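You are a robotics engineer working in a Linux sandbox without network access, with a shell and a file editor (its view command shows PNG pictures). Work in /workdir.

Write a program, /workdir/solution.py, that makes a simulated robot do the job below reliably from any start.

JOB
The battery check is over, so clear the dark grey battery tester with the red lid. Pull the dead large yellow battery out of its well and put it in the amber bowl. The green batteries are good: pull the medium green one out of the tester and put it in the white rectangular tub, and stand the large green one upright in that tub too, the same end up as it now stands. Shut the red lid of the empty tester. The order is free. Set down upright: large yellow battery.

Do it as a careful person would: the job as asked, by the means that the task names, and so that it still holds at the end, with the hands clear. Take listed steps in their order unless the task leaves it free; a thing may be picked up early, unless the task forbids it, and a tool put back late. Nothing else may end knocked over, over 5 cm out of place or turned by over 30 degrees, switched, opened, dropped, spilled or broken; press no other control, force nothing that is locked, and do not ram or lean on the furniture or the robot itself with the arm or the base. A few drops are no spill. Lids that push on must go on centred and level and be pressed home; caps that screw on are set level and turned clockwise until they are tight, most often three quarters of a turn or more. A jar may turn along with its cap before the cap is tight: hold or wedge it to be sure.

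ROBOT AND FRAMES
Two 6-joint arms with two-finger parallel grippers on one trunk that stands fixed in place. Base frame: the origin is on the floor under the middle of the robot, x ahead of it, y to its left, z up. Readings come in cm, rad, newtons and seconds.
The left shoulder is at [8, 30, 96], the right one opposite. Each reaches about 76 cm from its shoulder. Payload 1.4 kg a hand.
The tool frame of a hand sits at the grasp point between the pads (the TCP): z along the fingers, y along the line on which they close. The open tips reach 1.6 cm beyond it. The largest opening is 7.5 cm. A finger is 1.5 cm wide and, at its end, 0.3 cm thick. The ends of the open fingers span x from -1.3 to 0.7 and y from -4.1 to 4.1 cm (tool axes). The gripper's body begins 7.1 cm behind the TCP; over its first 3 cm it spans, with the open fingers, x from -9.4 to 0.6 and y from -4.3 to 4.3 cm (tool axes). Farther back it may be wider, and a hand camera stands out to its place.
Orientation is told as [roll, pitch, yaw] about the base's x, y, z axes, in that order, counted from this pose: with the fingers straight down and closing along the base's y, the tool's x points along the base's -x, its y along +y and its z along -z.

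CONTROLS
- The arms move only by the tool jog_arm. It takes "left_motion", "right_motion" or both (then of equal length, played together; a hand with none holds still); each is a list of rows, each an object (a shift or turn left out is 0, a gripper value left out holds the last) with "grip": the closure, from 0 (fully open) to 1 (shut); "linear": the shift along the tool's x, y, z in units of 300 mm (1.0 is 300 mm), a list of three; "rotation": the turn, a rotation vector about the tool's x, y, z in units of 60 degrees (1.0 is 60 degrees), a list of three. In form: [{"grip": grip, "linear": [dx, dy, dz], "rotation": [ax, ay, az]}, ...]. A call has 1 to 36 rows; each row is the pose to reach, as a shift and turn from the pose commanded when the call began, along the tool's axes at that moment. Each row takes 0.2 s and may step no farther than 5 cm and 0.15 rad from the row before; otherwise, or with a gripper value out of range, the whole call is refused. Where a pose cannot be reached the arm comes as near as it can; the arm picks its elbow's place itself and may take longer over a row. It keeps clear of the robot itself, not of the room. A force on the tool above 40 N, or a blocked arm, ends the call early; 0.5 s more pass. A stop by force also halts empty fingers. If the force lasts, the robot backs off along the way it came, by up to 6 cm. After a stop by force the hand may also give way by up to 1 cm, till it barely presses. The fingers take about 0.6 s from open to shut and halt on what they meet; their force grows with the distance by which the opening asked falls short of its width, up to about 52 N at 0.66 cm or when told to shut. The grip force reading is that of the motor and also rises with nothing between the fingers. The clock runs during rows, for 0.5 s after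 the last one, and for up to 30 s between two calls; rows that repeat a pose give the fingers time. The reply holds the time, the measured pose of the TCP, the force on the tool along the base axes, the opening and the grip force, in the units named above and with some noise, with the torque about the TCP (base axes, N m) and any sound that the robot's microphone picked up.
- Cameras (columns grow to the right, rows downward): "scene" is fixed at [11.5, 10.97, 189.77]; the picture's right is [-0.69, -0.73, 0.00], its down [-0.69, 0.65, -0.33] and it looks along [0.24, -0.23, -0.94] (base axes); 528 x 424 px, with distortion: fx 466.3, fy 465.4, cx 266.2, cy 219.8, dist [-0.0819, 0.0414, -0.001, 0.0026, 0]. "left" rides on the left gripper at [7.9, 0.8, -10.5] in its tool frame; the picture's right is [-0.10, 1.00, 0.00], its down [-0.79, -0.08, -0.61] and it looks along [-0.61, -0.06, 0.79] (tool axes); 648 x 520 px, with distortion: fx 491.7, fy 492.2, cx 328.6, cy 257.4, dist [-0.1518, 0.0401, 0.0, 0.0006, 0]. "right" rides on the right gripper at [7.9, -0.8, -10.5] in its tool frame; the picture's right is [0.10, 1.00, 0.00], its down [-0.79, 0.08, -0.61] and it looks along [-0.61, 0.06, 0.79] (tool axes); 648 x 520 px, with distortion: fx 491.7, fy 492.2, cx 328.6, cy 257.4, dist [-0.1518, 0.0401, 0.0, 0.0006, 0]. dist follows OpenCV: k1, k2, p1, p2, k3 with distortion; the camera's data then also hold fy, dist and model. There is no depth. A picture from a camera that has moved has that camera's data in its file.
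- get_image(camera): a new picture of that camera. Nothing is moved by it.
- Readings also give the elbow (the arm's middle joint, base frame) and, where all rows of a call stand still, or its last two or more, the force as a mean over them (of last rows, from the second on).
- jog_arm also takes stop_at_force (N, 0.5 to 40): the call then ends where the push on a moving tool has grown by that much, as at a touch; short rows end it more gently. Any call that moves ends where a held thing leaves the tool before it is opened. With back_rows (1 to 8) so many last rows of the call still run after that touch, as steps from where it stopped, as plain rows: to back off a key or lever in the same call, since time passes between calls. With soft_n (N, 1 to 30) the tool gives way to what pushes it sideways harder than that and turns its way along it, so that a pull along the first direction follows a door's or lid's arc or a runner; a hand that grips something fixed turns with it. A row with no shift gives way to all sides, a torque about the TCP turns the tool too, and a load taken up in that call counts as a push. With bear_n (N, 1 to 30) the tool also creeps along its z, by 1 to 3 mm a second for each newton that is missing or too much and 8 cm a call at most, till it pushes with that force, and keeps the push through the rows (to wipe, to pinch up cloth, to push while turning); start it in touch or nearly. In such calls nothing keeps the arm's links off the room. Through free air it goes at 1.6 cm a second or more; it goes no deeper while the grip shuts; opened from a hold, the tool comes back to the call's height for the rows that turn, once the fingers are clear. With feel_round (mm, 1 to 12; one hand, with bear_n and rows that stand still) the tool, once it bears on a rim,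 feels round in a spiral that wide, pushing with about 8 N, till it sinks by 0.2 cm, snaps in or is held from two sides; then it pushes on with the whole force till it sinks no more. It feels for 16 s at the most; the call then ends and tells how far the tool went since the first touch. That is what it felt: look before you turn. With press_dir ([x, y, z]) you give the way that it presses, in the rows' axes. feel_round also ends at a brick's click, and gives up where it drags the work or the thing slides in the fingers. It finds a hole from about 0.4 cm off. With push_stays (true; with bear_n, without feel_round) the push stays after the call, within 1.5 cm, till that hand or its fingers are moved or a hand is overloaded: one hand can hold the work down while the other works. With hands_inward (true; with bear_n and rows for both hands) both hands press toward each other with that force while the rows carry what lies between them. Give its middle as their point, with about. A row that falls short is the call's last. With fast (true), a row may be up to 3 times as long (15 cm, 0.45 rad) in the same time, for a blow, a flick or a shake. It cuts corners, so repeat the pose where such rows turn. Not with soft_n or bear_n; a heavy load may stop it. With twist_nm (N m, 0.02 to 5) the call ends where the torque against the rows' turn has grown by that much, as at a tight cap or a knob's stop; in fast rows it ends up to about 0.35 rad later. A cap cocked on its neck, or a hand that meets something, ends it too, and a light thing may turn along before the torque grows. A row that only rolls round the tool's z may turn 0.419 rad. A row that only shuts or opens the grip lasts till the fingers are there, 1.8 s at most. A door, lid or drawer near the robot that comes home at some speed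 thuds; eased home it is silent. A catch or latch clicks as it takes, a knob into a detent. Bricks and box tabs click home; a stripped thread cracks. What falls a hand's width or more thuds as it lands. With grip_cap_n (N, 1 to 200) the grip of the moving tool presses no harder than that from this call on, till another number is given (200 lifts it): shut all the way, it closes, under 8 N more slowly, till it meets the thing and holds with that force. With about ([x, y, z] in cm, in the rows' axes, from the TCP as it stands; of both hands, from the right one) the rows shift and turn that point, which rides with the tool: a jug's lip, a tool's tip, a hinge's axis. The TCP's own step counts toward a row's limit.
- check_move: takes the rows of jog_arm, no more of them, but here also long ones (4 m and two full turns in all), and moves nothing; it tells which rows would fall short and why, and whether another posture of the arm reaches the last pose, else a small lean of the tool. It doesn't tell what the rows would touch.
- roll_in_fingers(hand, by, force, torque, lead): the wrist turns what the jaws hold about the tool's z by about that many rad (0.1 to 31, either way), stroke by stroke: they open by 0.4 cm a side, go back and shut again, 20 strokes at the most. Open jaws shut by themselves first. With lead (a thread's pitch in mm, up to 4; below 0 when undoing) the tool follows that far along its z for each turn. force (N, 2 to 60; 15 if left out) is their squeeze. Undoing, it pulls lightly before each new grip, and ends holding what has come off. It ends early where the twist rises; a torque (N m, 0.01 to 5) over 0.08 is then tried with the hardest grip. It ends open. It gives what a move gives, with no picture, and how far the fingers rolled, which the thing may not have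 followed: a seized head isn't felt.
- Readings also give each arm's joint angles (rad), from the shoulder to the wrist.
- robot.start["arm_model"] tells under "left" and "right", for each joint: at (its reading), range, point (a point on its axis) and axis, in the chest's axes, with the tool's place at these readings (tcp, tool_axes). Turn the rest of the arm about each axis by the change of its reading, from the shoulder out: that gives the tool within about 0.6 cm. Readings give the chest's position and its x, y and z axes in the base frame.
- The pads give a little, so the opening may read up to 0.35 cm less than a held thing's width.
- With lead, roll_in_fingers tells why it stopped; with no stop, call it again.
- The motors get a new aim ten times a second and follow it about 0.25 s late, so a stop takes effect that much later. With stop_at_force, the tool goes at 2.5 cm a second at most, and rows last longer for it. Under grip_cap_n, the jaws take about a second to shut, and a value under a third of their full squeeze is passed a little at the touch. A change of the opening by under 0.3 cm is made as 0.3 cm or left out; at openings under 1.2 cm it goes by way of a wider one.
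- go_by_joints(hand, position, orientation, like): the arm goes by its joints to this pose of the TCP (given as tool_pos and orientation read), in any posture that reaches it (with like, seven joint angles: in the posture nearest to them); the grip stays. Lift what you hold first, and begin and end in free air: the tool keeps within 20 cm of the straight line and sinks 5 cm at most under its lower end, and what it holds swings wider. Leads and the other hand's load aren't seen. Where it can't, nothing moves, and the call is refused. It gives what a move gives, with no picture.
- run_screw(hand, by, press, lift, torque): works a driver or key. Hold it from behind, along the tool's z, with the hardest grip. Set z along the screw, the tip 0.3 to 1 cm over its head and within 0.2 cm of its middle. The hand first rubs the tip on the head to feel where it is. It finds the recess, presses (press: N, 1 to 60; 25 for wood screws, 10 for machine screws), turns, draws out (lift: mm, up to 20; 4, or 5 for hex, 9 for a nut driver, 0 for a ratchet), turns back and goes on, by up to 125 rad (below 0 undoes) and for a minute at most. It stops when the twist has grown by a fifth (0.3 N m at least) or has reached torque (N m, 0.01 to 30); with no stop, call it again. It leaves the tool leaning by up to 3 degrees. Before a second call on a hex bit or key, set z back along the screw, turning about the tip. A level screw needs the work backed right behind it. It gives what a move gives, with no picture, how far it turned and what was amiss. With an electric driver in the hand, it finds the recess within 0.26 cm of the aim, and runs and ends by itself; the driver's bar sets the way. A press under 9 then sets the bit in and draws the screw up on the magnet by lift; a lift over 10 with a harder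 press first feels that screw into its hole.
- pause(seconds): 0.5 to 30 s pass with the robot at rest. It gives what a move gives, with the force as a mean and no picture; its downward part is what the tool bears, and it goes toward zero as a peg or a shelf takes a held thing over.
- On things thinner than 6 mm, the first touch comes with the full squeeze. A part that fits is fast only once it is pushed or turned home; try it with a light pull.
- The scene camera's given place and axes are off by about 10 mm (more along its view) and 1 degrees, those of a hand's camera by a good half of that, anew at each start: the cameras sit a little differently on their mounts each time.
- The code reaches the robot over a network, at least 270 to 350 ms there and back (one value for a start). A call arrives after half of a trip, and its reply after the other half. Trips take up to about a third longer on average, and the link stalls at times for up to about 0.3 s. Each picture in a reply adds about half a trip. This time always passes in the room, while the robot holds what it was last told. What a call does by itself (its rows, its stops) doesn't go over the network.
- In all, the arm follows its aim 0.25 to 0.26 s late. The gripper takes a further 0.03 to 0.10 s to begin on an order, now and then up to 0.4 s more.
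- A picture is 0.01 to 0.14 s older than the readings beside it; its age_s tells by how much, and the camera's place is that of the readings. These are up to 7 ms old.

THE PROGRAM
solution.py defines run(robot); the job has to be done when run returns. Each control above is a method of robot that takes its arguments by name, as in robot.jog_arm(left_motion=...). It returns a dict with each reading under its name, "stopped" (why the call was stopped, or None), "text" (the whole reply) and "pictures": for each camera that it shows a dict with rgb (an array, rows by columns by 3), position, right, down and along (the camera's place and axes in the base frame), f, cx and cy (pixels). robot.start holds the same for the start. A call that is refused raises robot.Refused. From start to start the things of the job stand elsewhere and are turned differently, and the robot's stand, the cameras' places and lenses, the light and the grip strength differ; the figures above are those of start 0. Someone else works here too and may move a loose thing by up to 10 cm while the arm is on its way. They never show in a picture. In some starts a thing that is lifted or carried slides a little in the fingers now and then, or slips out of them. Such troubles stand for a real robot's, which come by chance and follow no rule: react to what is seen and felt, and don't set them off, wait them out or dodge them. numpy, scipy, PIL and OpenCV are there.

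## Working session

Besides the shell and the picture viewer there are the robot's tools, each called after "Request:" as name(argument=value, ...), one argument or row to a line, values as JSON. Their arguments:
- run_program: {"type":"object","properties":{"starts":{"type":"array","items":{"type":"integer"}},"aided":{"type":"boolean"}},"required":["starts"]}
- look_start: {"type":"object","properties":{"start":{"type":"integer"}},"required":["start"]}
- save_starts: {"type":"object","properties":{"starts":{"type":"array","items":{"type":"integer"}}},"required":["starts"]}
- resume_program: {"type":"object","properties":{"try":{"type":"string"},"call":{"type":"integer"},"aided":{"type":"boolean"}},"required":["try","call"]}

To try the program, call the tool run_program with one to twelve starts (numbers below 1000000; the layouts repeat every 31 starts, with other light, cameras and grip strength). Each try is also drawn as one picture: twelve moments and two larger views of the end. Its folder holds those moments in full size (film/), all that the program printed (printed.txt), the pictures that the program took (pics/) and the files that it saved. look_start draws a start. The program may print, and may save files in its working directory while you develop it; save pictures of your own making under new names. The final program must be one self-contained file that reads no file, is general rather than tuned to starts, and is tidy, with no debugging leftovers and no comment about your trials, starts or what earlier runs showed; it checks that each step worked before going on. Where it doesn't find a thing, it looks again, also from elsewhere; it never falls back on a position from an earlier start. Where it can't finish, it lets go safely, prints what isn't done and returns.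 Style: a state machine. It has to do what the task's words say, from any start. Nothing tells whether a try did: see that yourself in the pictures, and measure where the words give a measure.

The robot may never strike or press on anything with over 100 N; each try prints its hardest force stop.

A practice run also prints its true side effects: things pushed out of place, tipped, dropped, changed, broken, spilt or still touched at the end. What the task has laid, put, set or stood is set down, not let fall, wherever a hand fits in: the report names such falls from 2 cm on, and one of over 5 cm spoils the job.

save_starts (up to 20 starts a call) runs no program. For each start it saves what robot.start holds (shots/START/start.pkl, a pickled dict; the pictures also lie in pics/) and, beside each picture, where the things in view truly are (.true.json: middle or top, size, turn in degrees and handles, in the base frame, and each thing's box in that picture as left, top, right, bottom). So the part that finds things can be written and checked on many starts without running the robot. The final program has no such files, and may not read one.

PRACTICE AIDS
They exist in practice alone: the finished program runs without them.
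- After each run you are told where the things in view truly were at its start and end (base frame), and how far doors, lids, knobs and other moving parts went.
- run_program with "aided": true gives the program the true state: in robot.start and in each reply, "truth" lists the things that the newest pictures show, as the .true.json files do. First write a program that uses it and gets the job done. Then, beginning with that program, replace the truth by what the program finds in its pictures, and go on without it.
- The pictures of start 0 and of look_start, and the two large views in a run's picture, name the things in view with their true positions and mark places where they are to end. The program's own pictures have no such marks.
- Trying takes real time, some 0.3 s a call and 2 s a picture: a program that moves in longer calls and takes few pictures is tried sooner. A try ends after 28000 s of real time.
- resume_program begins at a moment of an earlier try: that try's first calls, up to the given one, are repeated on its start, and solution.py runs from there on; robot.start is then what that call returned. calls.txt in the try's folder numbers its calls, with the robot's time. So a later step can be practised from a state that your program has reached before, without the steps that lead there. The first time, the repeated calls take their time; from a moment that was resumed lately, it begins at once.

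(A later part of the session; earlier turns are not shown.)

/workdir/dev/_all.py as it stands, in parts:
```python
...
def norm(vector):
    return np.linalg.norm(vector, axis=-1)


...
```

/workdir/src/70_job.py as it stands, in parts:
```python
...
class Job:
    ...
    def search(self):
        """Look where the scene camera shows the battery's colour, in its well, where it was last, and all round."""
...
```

```bash
cd /workdir && grep -H "^carry:" runs/0[4-9]*/printed.txt | grep -v staged | cut -c1-170; echo; for d in runs/0[4-9]*; do if [ -f $d/log.txt ] && grep "SETBACK carry" $d/log.txt | grep -qv staged; then echo "=== $d"; awk '/pic scene/{match($0,/tub\[[^]]*\]/); if(RSTART) t=substr($0,RSTART,RLENGTH); match($0,/bowl\[[^]]*\]/); if(RSTART) b=substr($0,RSTART,RLENGTH); if(w){print "   after:",$0; w=0}} /route/{r=$0} /read=/{m=$0} /== carry/{c=$0} /SETBACK carry/&&!/staged/{print "  ",c,t,b; print r; print "   " m; w=1}' $d/log.txt | cut -c1-230; fi; done | head -110
```

```text
runs/045_start2/printed.txt:carry: the large green battery has shifted in the fingers
runs/045_start2/printed.txt:carry: the right arm stopped: stopped in row 14 (right hand): the held thing left the tool; the commanded pose is now the measured one
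runs/045_start4/printed.txt:carry: the left arm stopped: stopped in row 5 (left hand): the held thing left the tool; the commanded pose is now the measured one
runs/049_start38/printed.txt:carry: the tub has been moved
runs/052_start43/printed.txt:carry: the right arm stopped: stopped in row 10 (right hand): the held thing left the tool; the commanded pose is now the measured one
runs/052_start43/printed.txt:carry: the large green battery has shifted in the fingers
runs/052_start43/printed.txt:carry: the large green battery has shifted in the fingers
runs/052_start43/printed.txt:carry: the large green battery has shifted in the fingers
runs/052_start43/printed.txt:carry: the large green battery has shifted in the fingers
runs/053_start47/printed.txt:carry: the left arm stopped: stopped in row 10 (left hand): the held thing left the tool; the commanded pose is now the measured one
runs/054_start34/printed.txt:carry: the left arm stopped: stopped in row 8 (left hand): the held thing left the tool; the commanded pose is now the measured one
runs/056_start22/printed.txt:carry: the left arm stopped: stopped in row 9 (left hand): the held thing left the tool; the commanded pose is now the measured one
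runs/066_start96/printed.txt:carry: the left arm stopped: stopped in row 5 (left hand): the held thing left the tool; the commanded pose is now the measured one
runs/066_start98/printed.txt:carry: the right arm stopped: stopped in row 6 (right hand): the held thing left the tool; the commanded pose is now the measured one
runs/073_start201/printed.txt:carry: the left arm stopped: stopped in row 11 (left hand): the held thing left the tool; the commanded pose is now the measured one
runs/074_start218/printed.txt:carry: the right arm stopped: stopped in row 5 (right hand): the held thing left the tool; the commanded pose is now the measured one
runs/074_start218/printed.txt:carry: the right arm stopped: stopped in row 1 (right hand): the held thing left the tool; the commanded pose is now the measured one
runs/074_start224/printed.txt:carry: the right arm stopped: stopped in row 8 (right hand): the held thing left the tool; the commanded pose is now the measured one
runs/074_start230/printed.txt:carry: the right arm stopped: stopped in row 9 (right hand): the held thing left the tool; the commanded pose is now the measured one
runs/075_start238/printed.txt:carry: the right arm stopped: stopped in row 9 (right hand): the held thing left the tool; the commanded pose is now the measured one
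runs/077_start251/printed.txt:carry: the left arm stopped: out of reach
runs/077_start251/printed.txt:carry: the left arm stopped: stopped in row 5 (left hand): the held thing left the tool; the commanded pose is now the measured one
runs/077_start263/printed.txt:carry: the right arm stopped: stopped in row 9 (right hand): the held thing left the tool; the commanded pose is now the measured one
runs/079_start283/printed.txt:carry: the left arm stopped: stopped in row 1 (left hand): the held thing left the tool; the commanded pose is now the measured one
runs/079_start287/printed.txt:carry: the left arm stopped: stopped in row 6 (left hand): the held thing left the tool; the commanded pose is now the measured one
runs/081_start255/printed.txt:carry: the right arm stopped: stopped in row 11 (right hand): the held thing left the tool; the commanded pose is now the measured one
runs/081_start269/printed.txt:carry: the left arm stopped: stopped in row 5 (left hand): the held thing left the tool; the commanded pose is now the measured one
runs/082_start1015/printed.txt:carry: the left arm stopped: stopped in row 6 (left hand): the held thing left the tool; the commanded pose is now the measured one
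runs/082_start30/printed.txt:carry: the right arm stopped: stopped in row 7 (right hand): the held thing left the tool; the commanded pose is now the measured one
runs/082_start912/printed.txt:carry: the right arm stopped: stopped in row 7 (right hand): the held thing left the tool; the commanded pose is now the measured one
runs/090_start809/printed.txt:carry: the left arm stopped: stopped in row 6 (left hand): the held thing left the tool; the commanded pose is now the measured one
runs/092_start1125/printed.txt:carry: the left arm stopped: stopped in row 10 (left hand): the held thing left the tool; the commanded pose is now the measured one
runs/094_start1144/printed.txt:carry: the right arm stopped: stopped in row 9 (right hand): the held thing left the tool; the commanded pose is now the measured one

=== runs/045_start2
   == carry large green battery   
     route [array([ 53.17,  14.2 , 102.3 ]), array([ 51.87,   1.76, 102.29]), array([ 50.58, -10.68, 102.28]), array([ 50.58, -10.68, 102.28])]
   [36] l t=81 n=17 read=[ 52.16  -9.81 100.95] F=[-3.2  2.7 -2.4] w=3.18 gf=57.9  
   after: [43] pic scene 
   == carry medium green battery   
     route [array([ 51.29,   1.82, 101.04]), array([ 56.21,  -7.32, 101.02]), array([ 61.12, -16.47, 101.  ]), array([ 61.12, -16.47, 101.  ])]
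   [160] r t=267 n=15 read=[ 61.89 -14.39 101.31] F=[ 0.4 -0.5 -0.3] w=0.0 gf=41.1 stopped in row 14 (right hand): the held thing left the tool; the commanded pose is now the measured one ['stopped in row 14 (right hand): the held
   after: [165] pic scene 
=== runs/045_start4
   == carry large yellow battery   
     route [array([ 62.44,  16.89, 102.49]), array([ 64.22,  23.79, 102.47]), array([ 66.  ,  30.69, 102.45]), array([ 66.  ,  30.69, 102.45])]
   [75] l t=151 n=12 read=[ 64.15  21.61 103.64] F=[ 2.  -0.1  0.4] w=0.0 gf=43.9 stopped in row 5 (left hand): the held thing left the tool; the commanded pose is now the measured one ['stopped in row 5 (left hand): the held thin
   after: [80] pic scene 
=== runs/049_start38
   == carry large green battery   
     route [array([ 36.44, -16.48, 102.15]), array([ 43.62, -25.11, 102.15]), array([ 50.8 , -33.73, 102.15]), array([ 50.8 , -33.73, 102.15])]
   [43] r t=87 n=1 read=[ 51.95 -31.97 102.37] F=[-5.7  0.1 -3.8] w=3.12 gf=51.2  
   after: [49] pic scene 
=== runs/052_start43
   == carry large green battery   
     route [array([ 52.57,  13.82, 102.32]), array([ 57.59,  -1.04, 102.31]), array([ 62.61, -15.89, 102.29]), array([ 62.61, -15.89, 102.29])]
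   [33] r t=67 n=19 read=[ 56.78   1.94 103.7 ] F=[-0.9  0.3  0.5] w=0.0 gf=40.1 stopped in row 10 (right hand): the held thing left the tool; the commanded pose is now the measured one ['stopped in row 10 (right hand): the held t
   after: [38] pic scene 
   == carry large green battery   
     route [array([ 55.45,  -5.91, 105.34]), array([ 54.94,  -5.52, 105.33]), array([ 54.43,  -5.13, 105.32]), array([ 55.24,  -5.72, 102.82])]
   [69] l t=133 n=1 read=[ 54.38  -5.14 102.63] F=[-7.5  4.9 -5.3] w=3.18 gf=58.0  
   after: [76] pic scene 
   == carry large green battery   
     route [array([ 54.43,  -5.12, 105.33]), array([ 54.44,  -5.12, 105.32]), array([ 54.44,  -5.12, 105.32]), array([ 55.25,  -5.71, 102.82])]
   [77] l t=143 n=5 read=[ 54.16  -5.13 102.6 ] F=[ 5.  -3.6  1.1] w=3.18 gf=57.9  
   after: [84] pic scene 
   == carry large green battery   
     route [array([ 53.63,  -4.53, 105.33]), array([ 54.03,  -4.82, 105.33]), array([ 54.43,  -5.11, 105.33]), array([ 55.24,  -5.7 , 102.83])]
   [86] l t=155 n=1 read=[ 54.39  -5.16 102.6 ] F=[ 0.6  0.  -1.2] w=3.18 gf=57.8  
   after: [96] pic scene 
   == carry large green battery   
     route [array([ 53.62,  -4.52, 105.32]), array([ 54.04,  -4.83, 105.32]), array([ 54.46,  -5.15, 105.32]), array([ 55.27,  -5.73, 102.82])]
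   [97] l t=168 n=5 read=[ 54.54  -5.39 102.43] F=[ 3.1 -2.7  2.2] w=3.18 gf=58.2  
   after: [104] pic scene 
=== runs/053_start47
   == carry medium green battery   
     route [array([ 51.64,  10.43, 101.  ]), array([ 44.44,  -2.8 , 100.99]), array([ 37.24, -16.04, 100.97]), array([ 37.24, -16.04, 100.97])]
   [107] l t=168 n=18 read=[ 44.84  -4.16 101.83] F=[ 0.9 -0.2  0.3] w=0.0 gf=45.4 stopped in row 10 (left hand): the held thing left the tool; the commanded pose is now the measured one ['stopped in row 10 (left hand): the held t
   after: [112] pic scene 
=== runs/054_start34
   == carry medium green battery   
     route [array([ 67.86,  15.01, 101.28]), array([ 60.37,   9.52, 101.27]), array([ 52.87,   4.02, 101.24]), array([ 52.87,   4.02, 101.24])]
   [108] l t=196 n=12 read=[ 57.51   7.87 100.55] F=[-0.8  1.2 -0.6] w=0.0 gf=42.5 stopped in row 8 (left hand): the held thing left the tool; the commanded pose is now the measured one ['stopped in row 8 (left hand): the held thi
   after: [113] pic scene 
=== runs/066_start96
   == carry large yellow battery  tub[61.1, -13.8, 93.4] bowl[60.0, 37.0, 93.6]
     route [array([ 62.64,  19.46, 102.36]), array([ 61.32,  28.35, 102.35]), array([ 60.  ,  37.24, 102.33]), array([ 60.  ,  37.24, 102.33])]
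   [193] l t=377 n=14 read=[ 63.13  22.49 102.94] F=[ 1.1 -0.1 -0.2] w=0.0 gf=34.3 stopped in row 5 (left hand): the held thing left the tool; the commanded pose is now the measured one ['stopped in row 5 (left hand): the held thi
   after: [198] pic scene large[63.9, 18.8, 97.2]t6
=== runs/066_start98
   == carry medium green battery  tub[56.9, -17.3, 93.4] bowl[54.7, 30.0, 93.6]
     route [array([ 63.21,   1.72, 100.88]), array([ 58.27,  -5.83, 100.84]), array([ 53.34, -13.39, 100.37]), array([ 53.34, -13.39, 100.37])]
   [211] r t=384 n=14 read=[ 61.08  -3.77 101.9 ] F=[ 0.3  0.8 -0.9] w=0.0 gf=40.6 stopped in row 6 (right hand): the held thing left the tool; the commanded pose is now the measured one ['stopped in row 6 (right hand): the held t
   after: [216] pic scene medium[65.8, -1.8, 93.9]t125
=== runs/073_start201
   == carry large green battery  tub[57.5, -13.4, 93.4] bowl[65.4, 34.7, 93.6]
     route [array([ 51.34,   1.48, 102.39]), array([ 52.62,  -4.51, 102.35]), array([ 53.9 , -10.49, 102.31]), array([ 53.9 , -10.49, 102.31])]
   [100] l t=209 n=11 read=[ 54.54  -9.47 104.4 ] F=[0.9 0.2 0.7] w=0.0 gf=41.0 stopped in row 11 (left hand): the held thing left the tool; the commanded pose is now the measured one ['stopped in row 11 (left hand): the held thin
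   after: [105] pic scene large[54.6, -7.1, 94.8]
=== runs/074_start218
   == carry large green battery  tub[58.6, -10.3, 93.4] bowl[66.9, 36.1, 93.6]
     route [array([ 48.61,   3.79, 101.87]), array([ 53.47,  -1.25, 101.85]), array([ 55.56,  -3.42, 101.85]), array([ 58.33,  -6.3 , 100.64])]
   [43] r t=89 n=11 read=[ 52.9    2.03 102.15] F=[0.2 0.2 0.4] w=0.0 gf=41.9 stopped in row 5 (right hand): the held thing left the tool; the commanded pose is now the measured one ['stopped in row 5 (right hand): the held thing 
   after: [48] pic scene large[53.1, 8.9, 93.1]t90
   == carry large green battery  tub[58.6, -10.3, 93.4] bowl[66.9, 36.1, 93.6]
     route [array([51.06,  6.7 , 99.54]), array([ 51.25, -12.2 ,  99.55]), array([ 51.4 , -27.1 ,  99.71]), array([ 51.44, -31.1 ,  98.55])]
   [75] r t=151 n=23 read=[53.46  8.46 96.85] F=[-3.5 -1.8 -1.5] w=0.0 gf=41.0 stopped in row 1 (right hand): the held thing left the tool; the commanded pose is now the measured one ['stopped in row 1 (right hand): the held thing
   after: [81] pic scene 
=== runs/074_start224
   == carry medium green battery  tub[48.2, -32.5, 93.4] bowl[46.0, 17.2, 93.6]
     route [array([ 57.  ,  -5.98, 101.17]), array([ 50.47, -19.53, 101.12]), array([ 45.68, -29.48, 101.08]), array([ 43.94, -33.08,  99.86])]
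   [80] r t=143 n=18 read=[ 51.99 -15.68 101.52] F=[ 0.5  0.  -0.6] w=0.0 gf=36.0 stopped in row 8 (right hand): the held thing left the tool; the commanded pose is now the measured one ['stopped in row 8 (right hand): the held th
   after: [85] pic scene medium[54.3, -15.0, 92.7]t90
=== runs/074_start230
   == carry large yellow battery  tub[59.3, -38.1, 93.4] bowl[58.9, 18.9, 93.6]
     route [array([ 60.61, -12.29, 102.32]), array([ 55.23,  -4.76, 102.45]), array([ 52.17,  -0.49, 102.52]), array([ 49.84,   2.76, 101.36])]
   [111] r t=195 n=14 read=[ 57.08  -4.27 103.51] F=[0.4 0.3 0.4] w=0.0 gf=41.4 stopped in row 9 (right hand): the held thing left the tool; the commanded pose is now the measured one ['stopped in row 9 (right hand): the held thin
   after: [116] pic scene large[59.3, -8.0, 94.4]
=== runs/075_start238
   == carry large green battery  tub[39.7, -24.9, 93.4] bowl[46.3, 32.0, 93.6]
     route [array([ 46.56,  -5.45, 101.85]), array([ 45.3 , -14.8 , 101.83]), array([ 44.58, -20.19, 101.83]), array([ 44.05, -24.15, 100.62])]
   [31] r t=61 n=13 read=[ 44.68 -18.4  102.48] F=[0.3 0.  0. ] w=0.0 gf=40.4 stopped in row 9 (right hand): the held thing left the tool; the commanded pose is now the measured one ['stopped in row 9 (right hand): the held thing 
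   after: [36] pic scene large[47.8, -18.1, 93.1]t90 tub[39.2, -27.7, 93.4]
=== runs/077_start251
   == carry large yellow battery  tub[60.8, -12.8, 93.4] bowl[60.0, 37.0, 93.6]
     route [array([ 54.29,  12.04, 101.74]), array([ 55.25,   2.86, 101.72]), array([ 55.79,  -2.34, 101.71]), array([ 56.21,  -6.32, 100.5 ])]
   [115] l t=191 n=3 read=[ 64.48  26.19 101.48] F=[ 3.2 -0.4  1.2] w=6.48 gf=0.0  ["left hand out of reach, approached as far as the arm can: row 1 (row 1: the arm can't take that pose from this posture; short by 0.0 cm and 0.052
   after: [120] pic scene large[59.2, 23.5, 93.1]t90
   == carry medium green battery  tub[60.8, -12.8, 93.4] bowl[60.0, 37.0, 93.6]
     route [array([47.87, 14.94, 99.99]), array([ 52.79,  26.54, 102.62]), array([ 56.15,  34.45, 103.13]), array([ 57.71,  38.13, 101.6 ])]
   [252] l t=425 n=5 read=[ 62.8   11.21 100.01] F=[ 1.3 -1.1 -1.2] w=0.0 gf=42.2 stopped in row 5 (left hand): the held thing left the tool; the commanded pose is now the measured one ['stopped in row 5 (left hand): the held thin
   after: [258] pic scene medium[62.2, 12.2, 96.5]
=== runs/077_start263
   == carry medium green battery  tub[56.7, -14.5, 93.4] bowl[65.4, 34.7, 93.6]
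     route [array([52.42,  1.31, 99.44]), array([52.05, -5.86, 99.51]), array([51.89, -9.03, 99.55]), array([ 51.68, -13.03,  98.41])]
   [315] r t=570 n=11 read=[ 54.19  -7.61 100.42] F=[-0.5 -0.4 -0.8] w=0.0 gf=38.8 stopped in row 9 (right hand): the held thing left the tool; the commanded pose is now the measured one ['stopped in row 9 (right hand): the held t
   after: [321] pic scene medium[53.1, -10.4, 93.1]t90
=== runs/079_start283
   == carry large yellow battery  tub[60.2, -13.8, 93.4] bowl[65.9, 33.1, 93.6]
     route [array([ 68.13,  18.95, 103.42]), array([ 68.18,  26.21, 103.41]), array([ 68.21,  29.48, 103.41]), array([ 68.24,  33.48, 102.21])]
   [76] l t=149 n=1 read=[ 66.93  33.82 102.46] F=[ 0.4 -0.1 -0.7] w=0.0 gf=43.4 stopped in row 1 (left hand): the held thing left the tool; the commanded pose is now the measured one ['stopped in row 1 (left hand): the held thing
   after: [81] pic scene bowl[64.4, 41.6, 93.6] large[64.9, 22.6, 93.1]t90 lid[70.0, 15.2, 101.3]a100.0 medium[66.6, 14.2, 96.2]
=== runs/079_start287
   == carry medium green battery  tub[59.5, -5.4, 93.4] bowl[67.7, 34.8, 93.6]
```

```bash
cd /workdir && grep -n "SETBACK carry" runs/079_start283/log.txt | head -2; awk '/== close large yellow/{p=1} p{print} /SETBACK carry/{if(p) exit}' runs/079_start283/log.txt | cut -c1-220 | head -40; echo; awk '/== close large green/{p=1} p{print} /SETBACK carry/{if(p) exit}' runs/075_start238/log.txt | cut -c1-220 | head -30; cat runs/079_start283/printed.txt; grep -n "OVER_RIM" dev/src_v*/* dev/final_candidate_*.py | grep " = " | cut -c1-150
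```

```text
161:!! SETBACK carry the left arm stopped: stopped in row 1 (left hand): the held thing left the tool; the commanded pose is now the measured one
== close large yellow battery 
[67] l t=136 n=3 read=[67.26 17.93 97.37] F=[-5.8  1.1  0.4] w=3.16 gf=57.5  
== lift large yellow battery 
[68] l t=138 n=7 read=[67.12 18.04 99.65] F=[-7.1  1.3 -2.9] w=3.16 gf=56.9  
[69] l t=139 n=1 read=[67.1  18.04 99.71] F=[ 6.  -1.3  0.4] w=3.12 gf=56.9  
[70] l t=140 n=1 read=[67.12 18.03 99.74] F=[ 7.5 -2.4  1.5] w=3.12 gf=57.6  
[71] l t=141 n=1 read=[67.1  18.03 99.74] F=[ 4.3 -1.1 -1.3] w=3.12 gf=57.1  
[72] l t=142 n=1 read=[67.05 18.01 99.78] F=[ 7.6 -0.9  0.2] w=3.12 gf=56.9  
[73] pic left large[66.6, 18.4, 95.7] lid[70.1, 15.2, 101.3]a100.0 medium[66.7, 14.3, 96.2] tester[65.9, 15.0, 95.0]
     fit [67.69 18.95 97.18] up=[ 0.02 -0.    1.  ] f=0.78 tool [2.38 0.02 1.22]
== carry large yellow battery 
[74] pic scene 
     find_bowl 0.68 [68.25 34.  ] 0
     find_bowl 0.68 [68.25 34.  ] 0
     route [array([ 68.13,  18.95, 103.42]), array([ 68.18,  26.21, 103.41]), array([ 68.21,  29.48, 103.41]), array([ 68.24,  33.48, 102.21])]
[75] l t=147 n=11 read=[ 67.    30.61 102.54] F=[ 1.8 -1.8 -0.8] w=3.12 gf=57.0  
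[76] l t=149 n=1 read=[ 66.93  33.82 102.46] F=[ 0.4 -0.1 -0.7] w=0.0 gf=43.4 stopped in row 1 (left hand): the held thing left the tool; the commanded pose is now the measured one ['stopped in row 1 (left hand): the hel
!! SETBACK carry the left arm stopped: stopped in row 1 (left hand): the held thing left the tool; the commanded pose is now the measured one

== close large green battery 
[25] r t=51 n=3 read=[46.04 -6.1  96.32] F=[-2.8 -1.8  0.5] w=3.22 gf=56.7  
== lift large green battery 
[26] r t=54 n=7 read=[45.71 -6.35 98.41] F=[-0.3  0.5 -3.7] w=3.22 gf=56.8  
[27] r t=55 n=1 read=[45.77 -6.27 98.65] F=[ 6.3  3.9 -1. ] w=3.22 gf=56.5  
[28] r t=56 n=1 read=[45.86 -6.2  98.99] F=[-0.9  0.3 -3.6] w=3.22 gf=55.8  
[29] pic right large[45.8, -6.2, 97.0]t1
     fit [46.72 -5.47 97.23] up=[0.02 0.01 1.  ] f=0.83 tool [0.8  0.01 1.39]
== carry large green battery 
[30] pic scene 
     find_tub 0.64 [ 40.5 -23. ] 164
     find_tub 0.64 [ 40.5 -23. ] 164
     route [array([ 46.56,  -5.45, 101.85]), array([ 45.3 , -14.8 , 101.83]), array([ 44.58, -20.19, 101.83]), array([ 44.05, -24.15, 100.62])]
[31] r t=61 n=13 read=[ 44.68 -18.4  102.48] F=[0.3 0.  0. ] w=0.0 gf=40.4 stopped in row 9 (right hand): the held thing left the tool; the commanded pose is now the measured one ['stopped in row 9 (right hand): the held
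!! SETBACK carry the right arm stopped: stopped in row 9 (right hand): the held thing left the tool; the commanded pose is now the measured one
carry: the left arm stopped: stopped in row 1 (left hand): the held thing left the tool; the commanded pose is now the measured one
The job is done.
dev/final_candidate_2.py:1350:    OVER_RIM, HOVER = 1.8, 1.5
dev/final_candidate_2.py:1613:                pose = hand.within_reach(pose.shifted((rim + self.OVER_RIM + rise - lowest) * UP))
dev/final_candidate_2.py:1617:        risen, end = start.p[2] - at_height(start, 0).p[2], at_height(down, 0.6 - self.OVER_RIM)
dev/final_candidate_3.py:1361:    OVER_RIM, HOVER = 1.8, 1.5
dev/final_candidate_3.py:1624:                pose = hand.within_reach(pose.shifted((rim + self.OVER_RIM + rise - lowest) * UP))
dev/final_candidate_3.py:1628:        risen, end = start.p[2] - at_height(start, 0).p[2], at_height(down, 0.6 - self.OVER_RIM)
dev/final_candidate_4.py:1366:    OVER_RIM, HOVER = 1.8, 1.5
dev/final_candidate_4.py:1631:                pose = hand.within_reach(pose.shifted((rim + self.OVER_RIM + rise - lowest) * UP))
dev/final_candidate_4.py:1635:        risen, end = start.p[2] - at_height(start, 0).p[2], at_height(down, 0.6 - self.OVER_RIM)grep: dev/src_v1/src: Is a directory
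```

```bash
cd /workdir && python3 - <<'E'
# how far batteries slid while they stayed in the fingers: change of the held pose between successive looks
import glob,re,numpy as np
rows=[]
for f in sorted(glob.glob('runs/0[4-9]*/log.txt')):
    L=open(f).read().split('\n'); state=None; last=None
    for l in L:
        if l.startswith('=='):
            state=l.split()[1]
            if state not in('lift','carry'): last=None
        m=re.search(r'fit .*up=\[([^\]]*)\].*tool \[([^\]]*)\]',l)
        if m and state in('lift','carry'):
            p=np.array(m.group(2).split(),float); up=np.array(m.group(1).split(),float)
            if last is not None and state=='carry' and up[2]>0.9: rows.append((round(float(np.linalg.norm(p-last)),2),f.split('/')[1]))
            last=p
a=np.array([r[0] for r in rows]); print(len(a),np.histogram(a,[0,.3,.6,.9,1.2,1.5,2,3,9])); print(sorted(rows)[-25:])
E
```

```text
762 (array([487,  74,  23,  45,  47,  56,  29,   1]), array([0. , 0.3, 0.6, 0.9, 1.2, 1.5, 2. , 3. , 9. ]))
[(2.11, '055_start74'), (2.13, '081_start250'), (2.14, '081_start250'), (2.15, '081_start256'), (2.16, '074_start234'), (2.16, '074_start234'), (2.17, '074_start232'), (2.17, '074_start232'), (2.23, '081_start264'), (2.23, '081_start269'), (2.27, '083_start1015'), (2.32, '049_start38'), (2.35, '081_start249'), (2.35, '081_start249'), (2.45, '081_start264'), (2.48, '081_start262'), (2.48, '081_start262'), (2.55, '081_start269'), (2.59, '075_start223'), (2.68, '052_start42'), (2.68, '052_start42'), (2.69, '049_start38'), (2.7, '079_start279'), (2.81, '055_start74'), (3.37, '073_start195')]
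```

```bash
cd /workdir && ls runs/079_start283/film; awk '/== close large yellow/{p=1} p{n++; if(n>17&&n<40)print}' runs/079_start283/log.txt | cut -c1-200; python3 - <<'E'
import glob,cv2,numpy as np
r='079_start283'
fs=sorted(glob.glob(f'/workdir/runs/{r}/pics/*.png')); print([f.split('/')[-1][:-4] for f in fs][:40])
fs=[f for f in fs if 72<=int(f.split('/')[-1][:3])<=110][:6]
ims=[]
for f in fs:
    im=cv2.imread(f)
    if 'scene' not in f: im=im[::-1,::-1]
    im=cv2.resize(im,(440,353)); cv2.putText(im,f.split('/')[-1][:-4],(4,20),0,0.6,(255,0,255),2); ims.append(im)
while len(ims)%3: ims.append(ims[0]*0)
cv2.imwrite('/workdir/v/k283.png',np.vstack([np.hstack(ims[i:i+3]) for i in range(0,len(ims),3)]))
E
```

```text
00_0s.png
01_31s.png
02_47s.png
03_88s.png
04_120s.png
05_160s.png
06_202s.png
07_265s.png
08_345s.png
09_416s.png
10_463s.png
11_509s.png
!! SETBACK carry the left arm stopped: stopped in row 1 (left hand): the held thing left the tool; the commanded pose is now the measured one
== recover large yellow battery 
[77] l t=150 n=3 read=[ 66.94  35.05 102.56] F=[ 5.1 -0.2  0.4] w=0.0 gf=43.6  
[78] l t=152 n=3 read=[ 66.93  35.05 102.58] F=[4.9 0.4 1. ] w=4.0 gf=0.0  
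== survey large yellow battery 
[79] l t=154 n=4 read=[ 63.98  34.95 107.18] F=[5.9 0.4 1.4] w=7.5 gf=0.0  
[80] l t=158 n=18 read=[ 23.23  43.15 109.16] F=[ 2.  -1.6 -0.5] w=7.5 gf=0.0  
[81] pic scene bowl[64.4, 41.6, 93.6] large[64.9, 22.6, 93.1]t90 lid[70.0, 15.2, 101.3]a100.0 medium[66.6, 14.2, 96.2]
     find_bowl 0.86 [66.5 42. ] 0
     find_tub 0.70 [ 61.5 -13.5] 72
     find_tester 0.85 [71.52 15.51] 2
== calibrate  
== choose  
== search large yellow battery 
[82] pic scene 
     patches [array([67.88, 23.02])]
[83] l t=164 n=16 read=[ 51.5   24.75 107.61] F=[-1.2  0.8  0.2] w=7.5 gf=0.1  
[84] pic left tester[65.8, 15.0, 95.0]
     fit [71.58 15.68 91.17] up=[ 0.01 -0.01  1.  ] f=0.75 
     fit [69.02 17.75 94.37] up=[-0. -0.  1.] f=0.00 
     fit [69.47 23.   94.3 ] up=[ 0.   -0.01 -1.  ] f=0.21 
     fit [69.64 23.25 93.95] up=[-0.  0.  1.] f=0.22 
['000_left', '000_right', '000_scene', '009_scene', '012_left', '014_left', '015_scene', '020_right', '022_right', '023_scene', '024_scene', '028_left', '034_right', '041_right', '044_right', '052_right', '053_scene', '056_right', '057_scene', '072_right', '077_left', '082_left', '091_left', '092_scene', '100_scene', '101_scene', '103_left', '106_left', '109_left', '122_scene', '123_scene', '125_left', '129_left', '136_left', '143_left', '144_scene', '147_left', '161_left', '164_left', '171_left']
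```

View /workdir/v/k283.png

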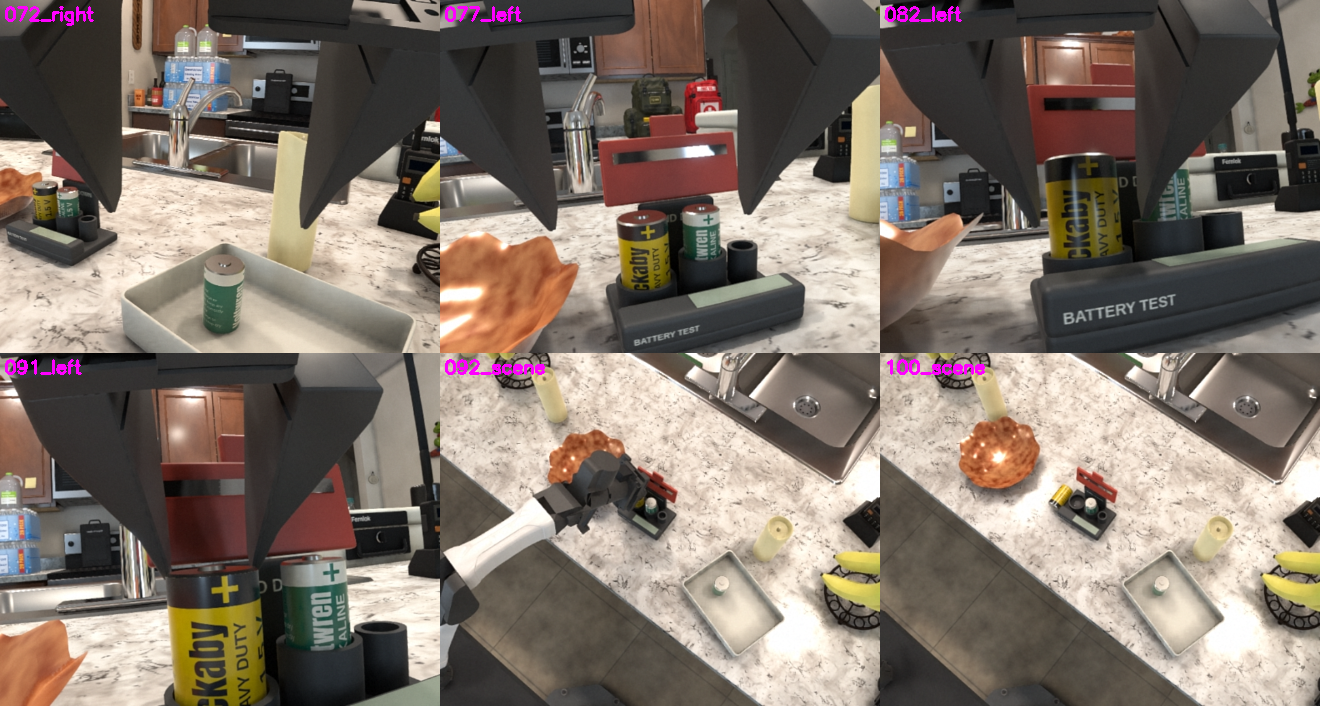

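```bash
cd /workdir && cmp solution.py dev/final_candidate_4.py && echo identical && python3 -m py_compile solution.py && echo compiles && wc -l solution.py && grep -nE "open\(|np\.load|pickle|imread|imwrite|truth|np\.save" solution.py | head; grep -niE "#.*(start [0-9]|trial|run [0-9]|earlier run)" solution.py | head
```

```text
identical
compiles
2126 solution.py
```

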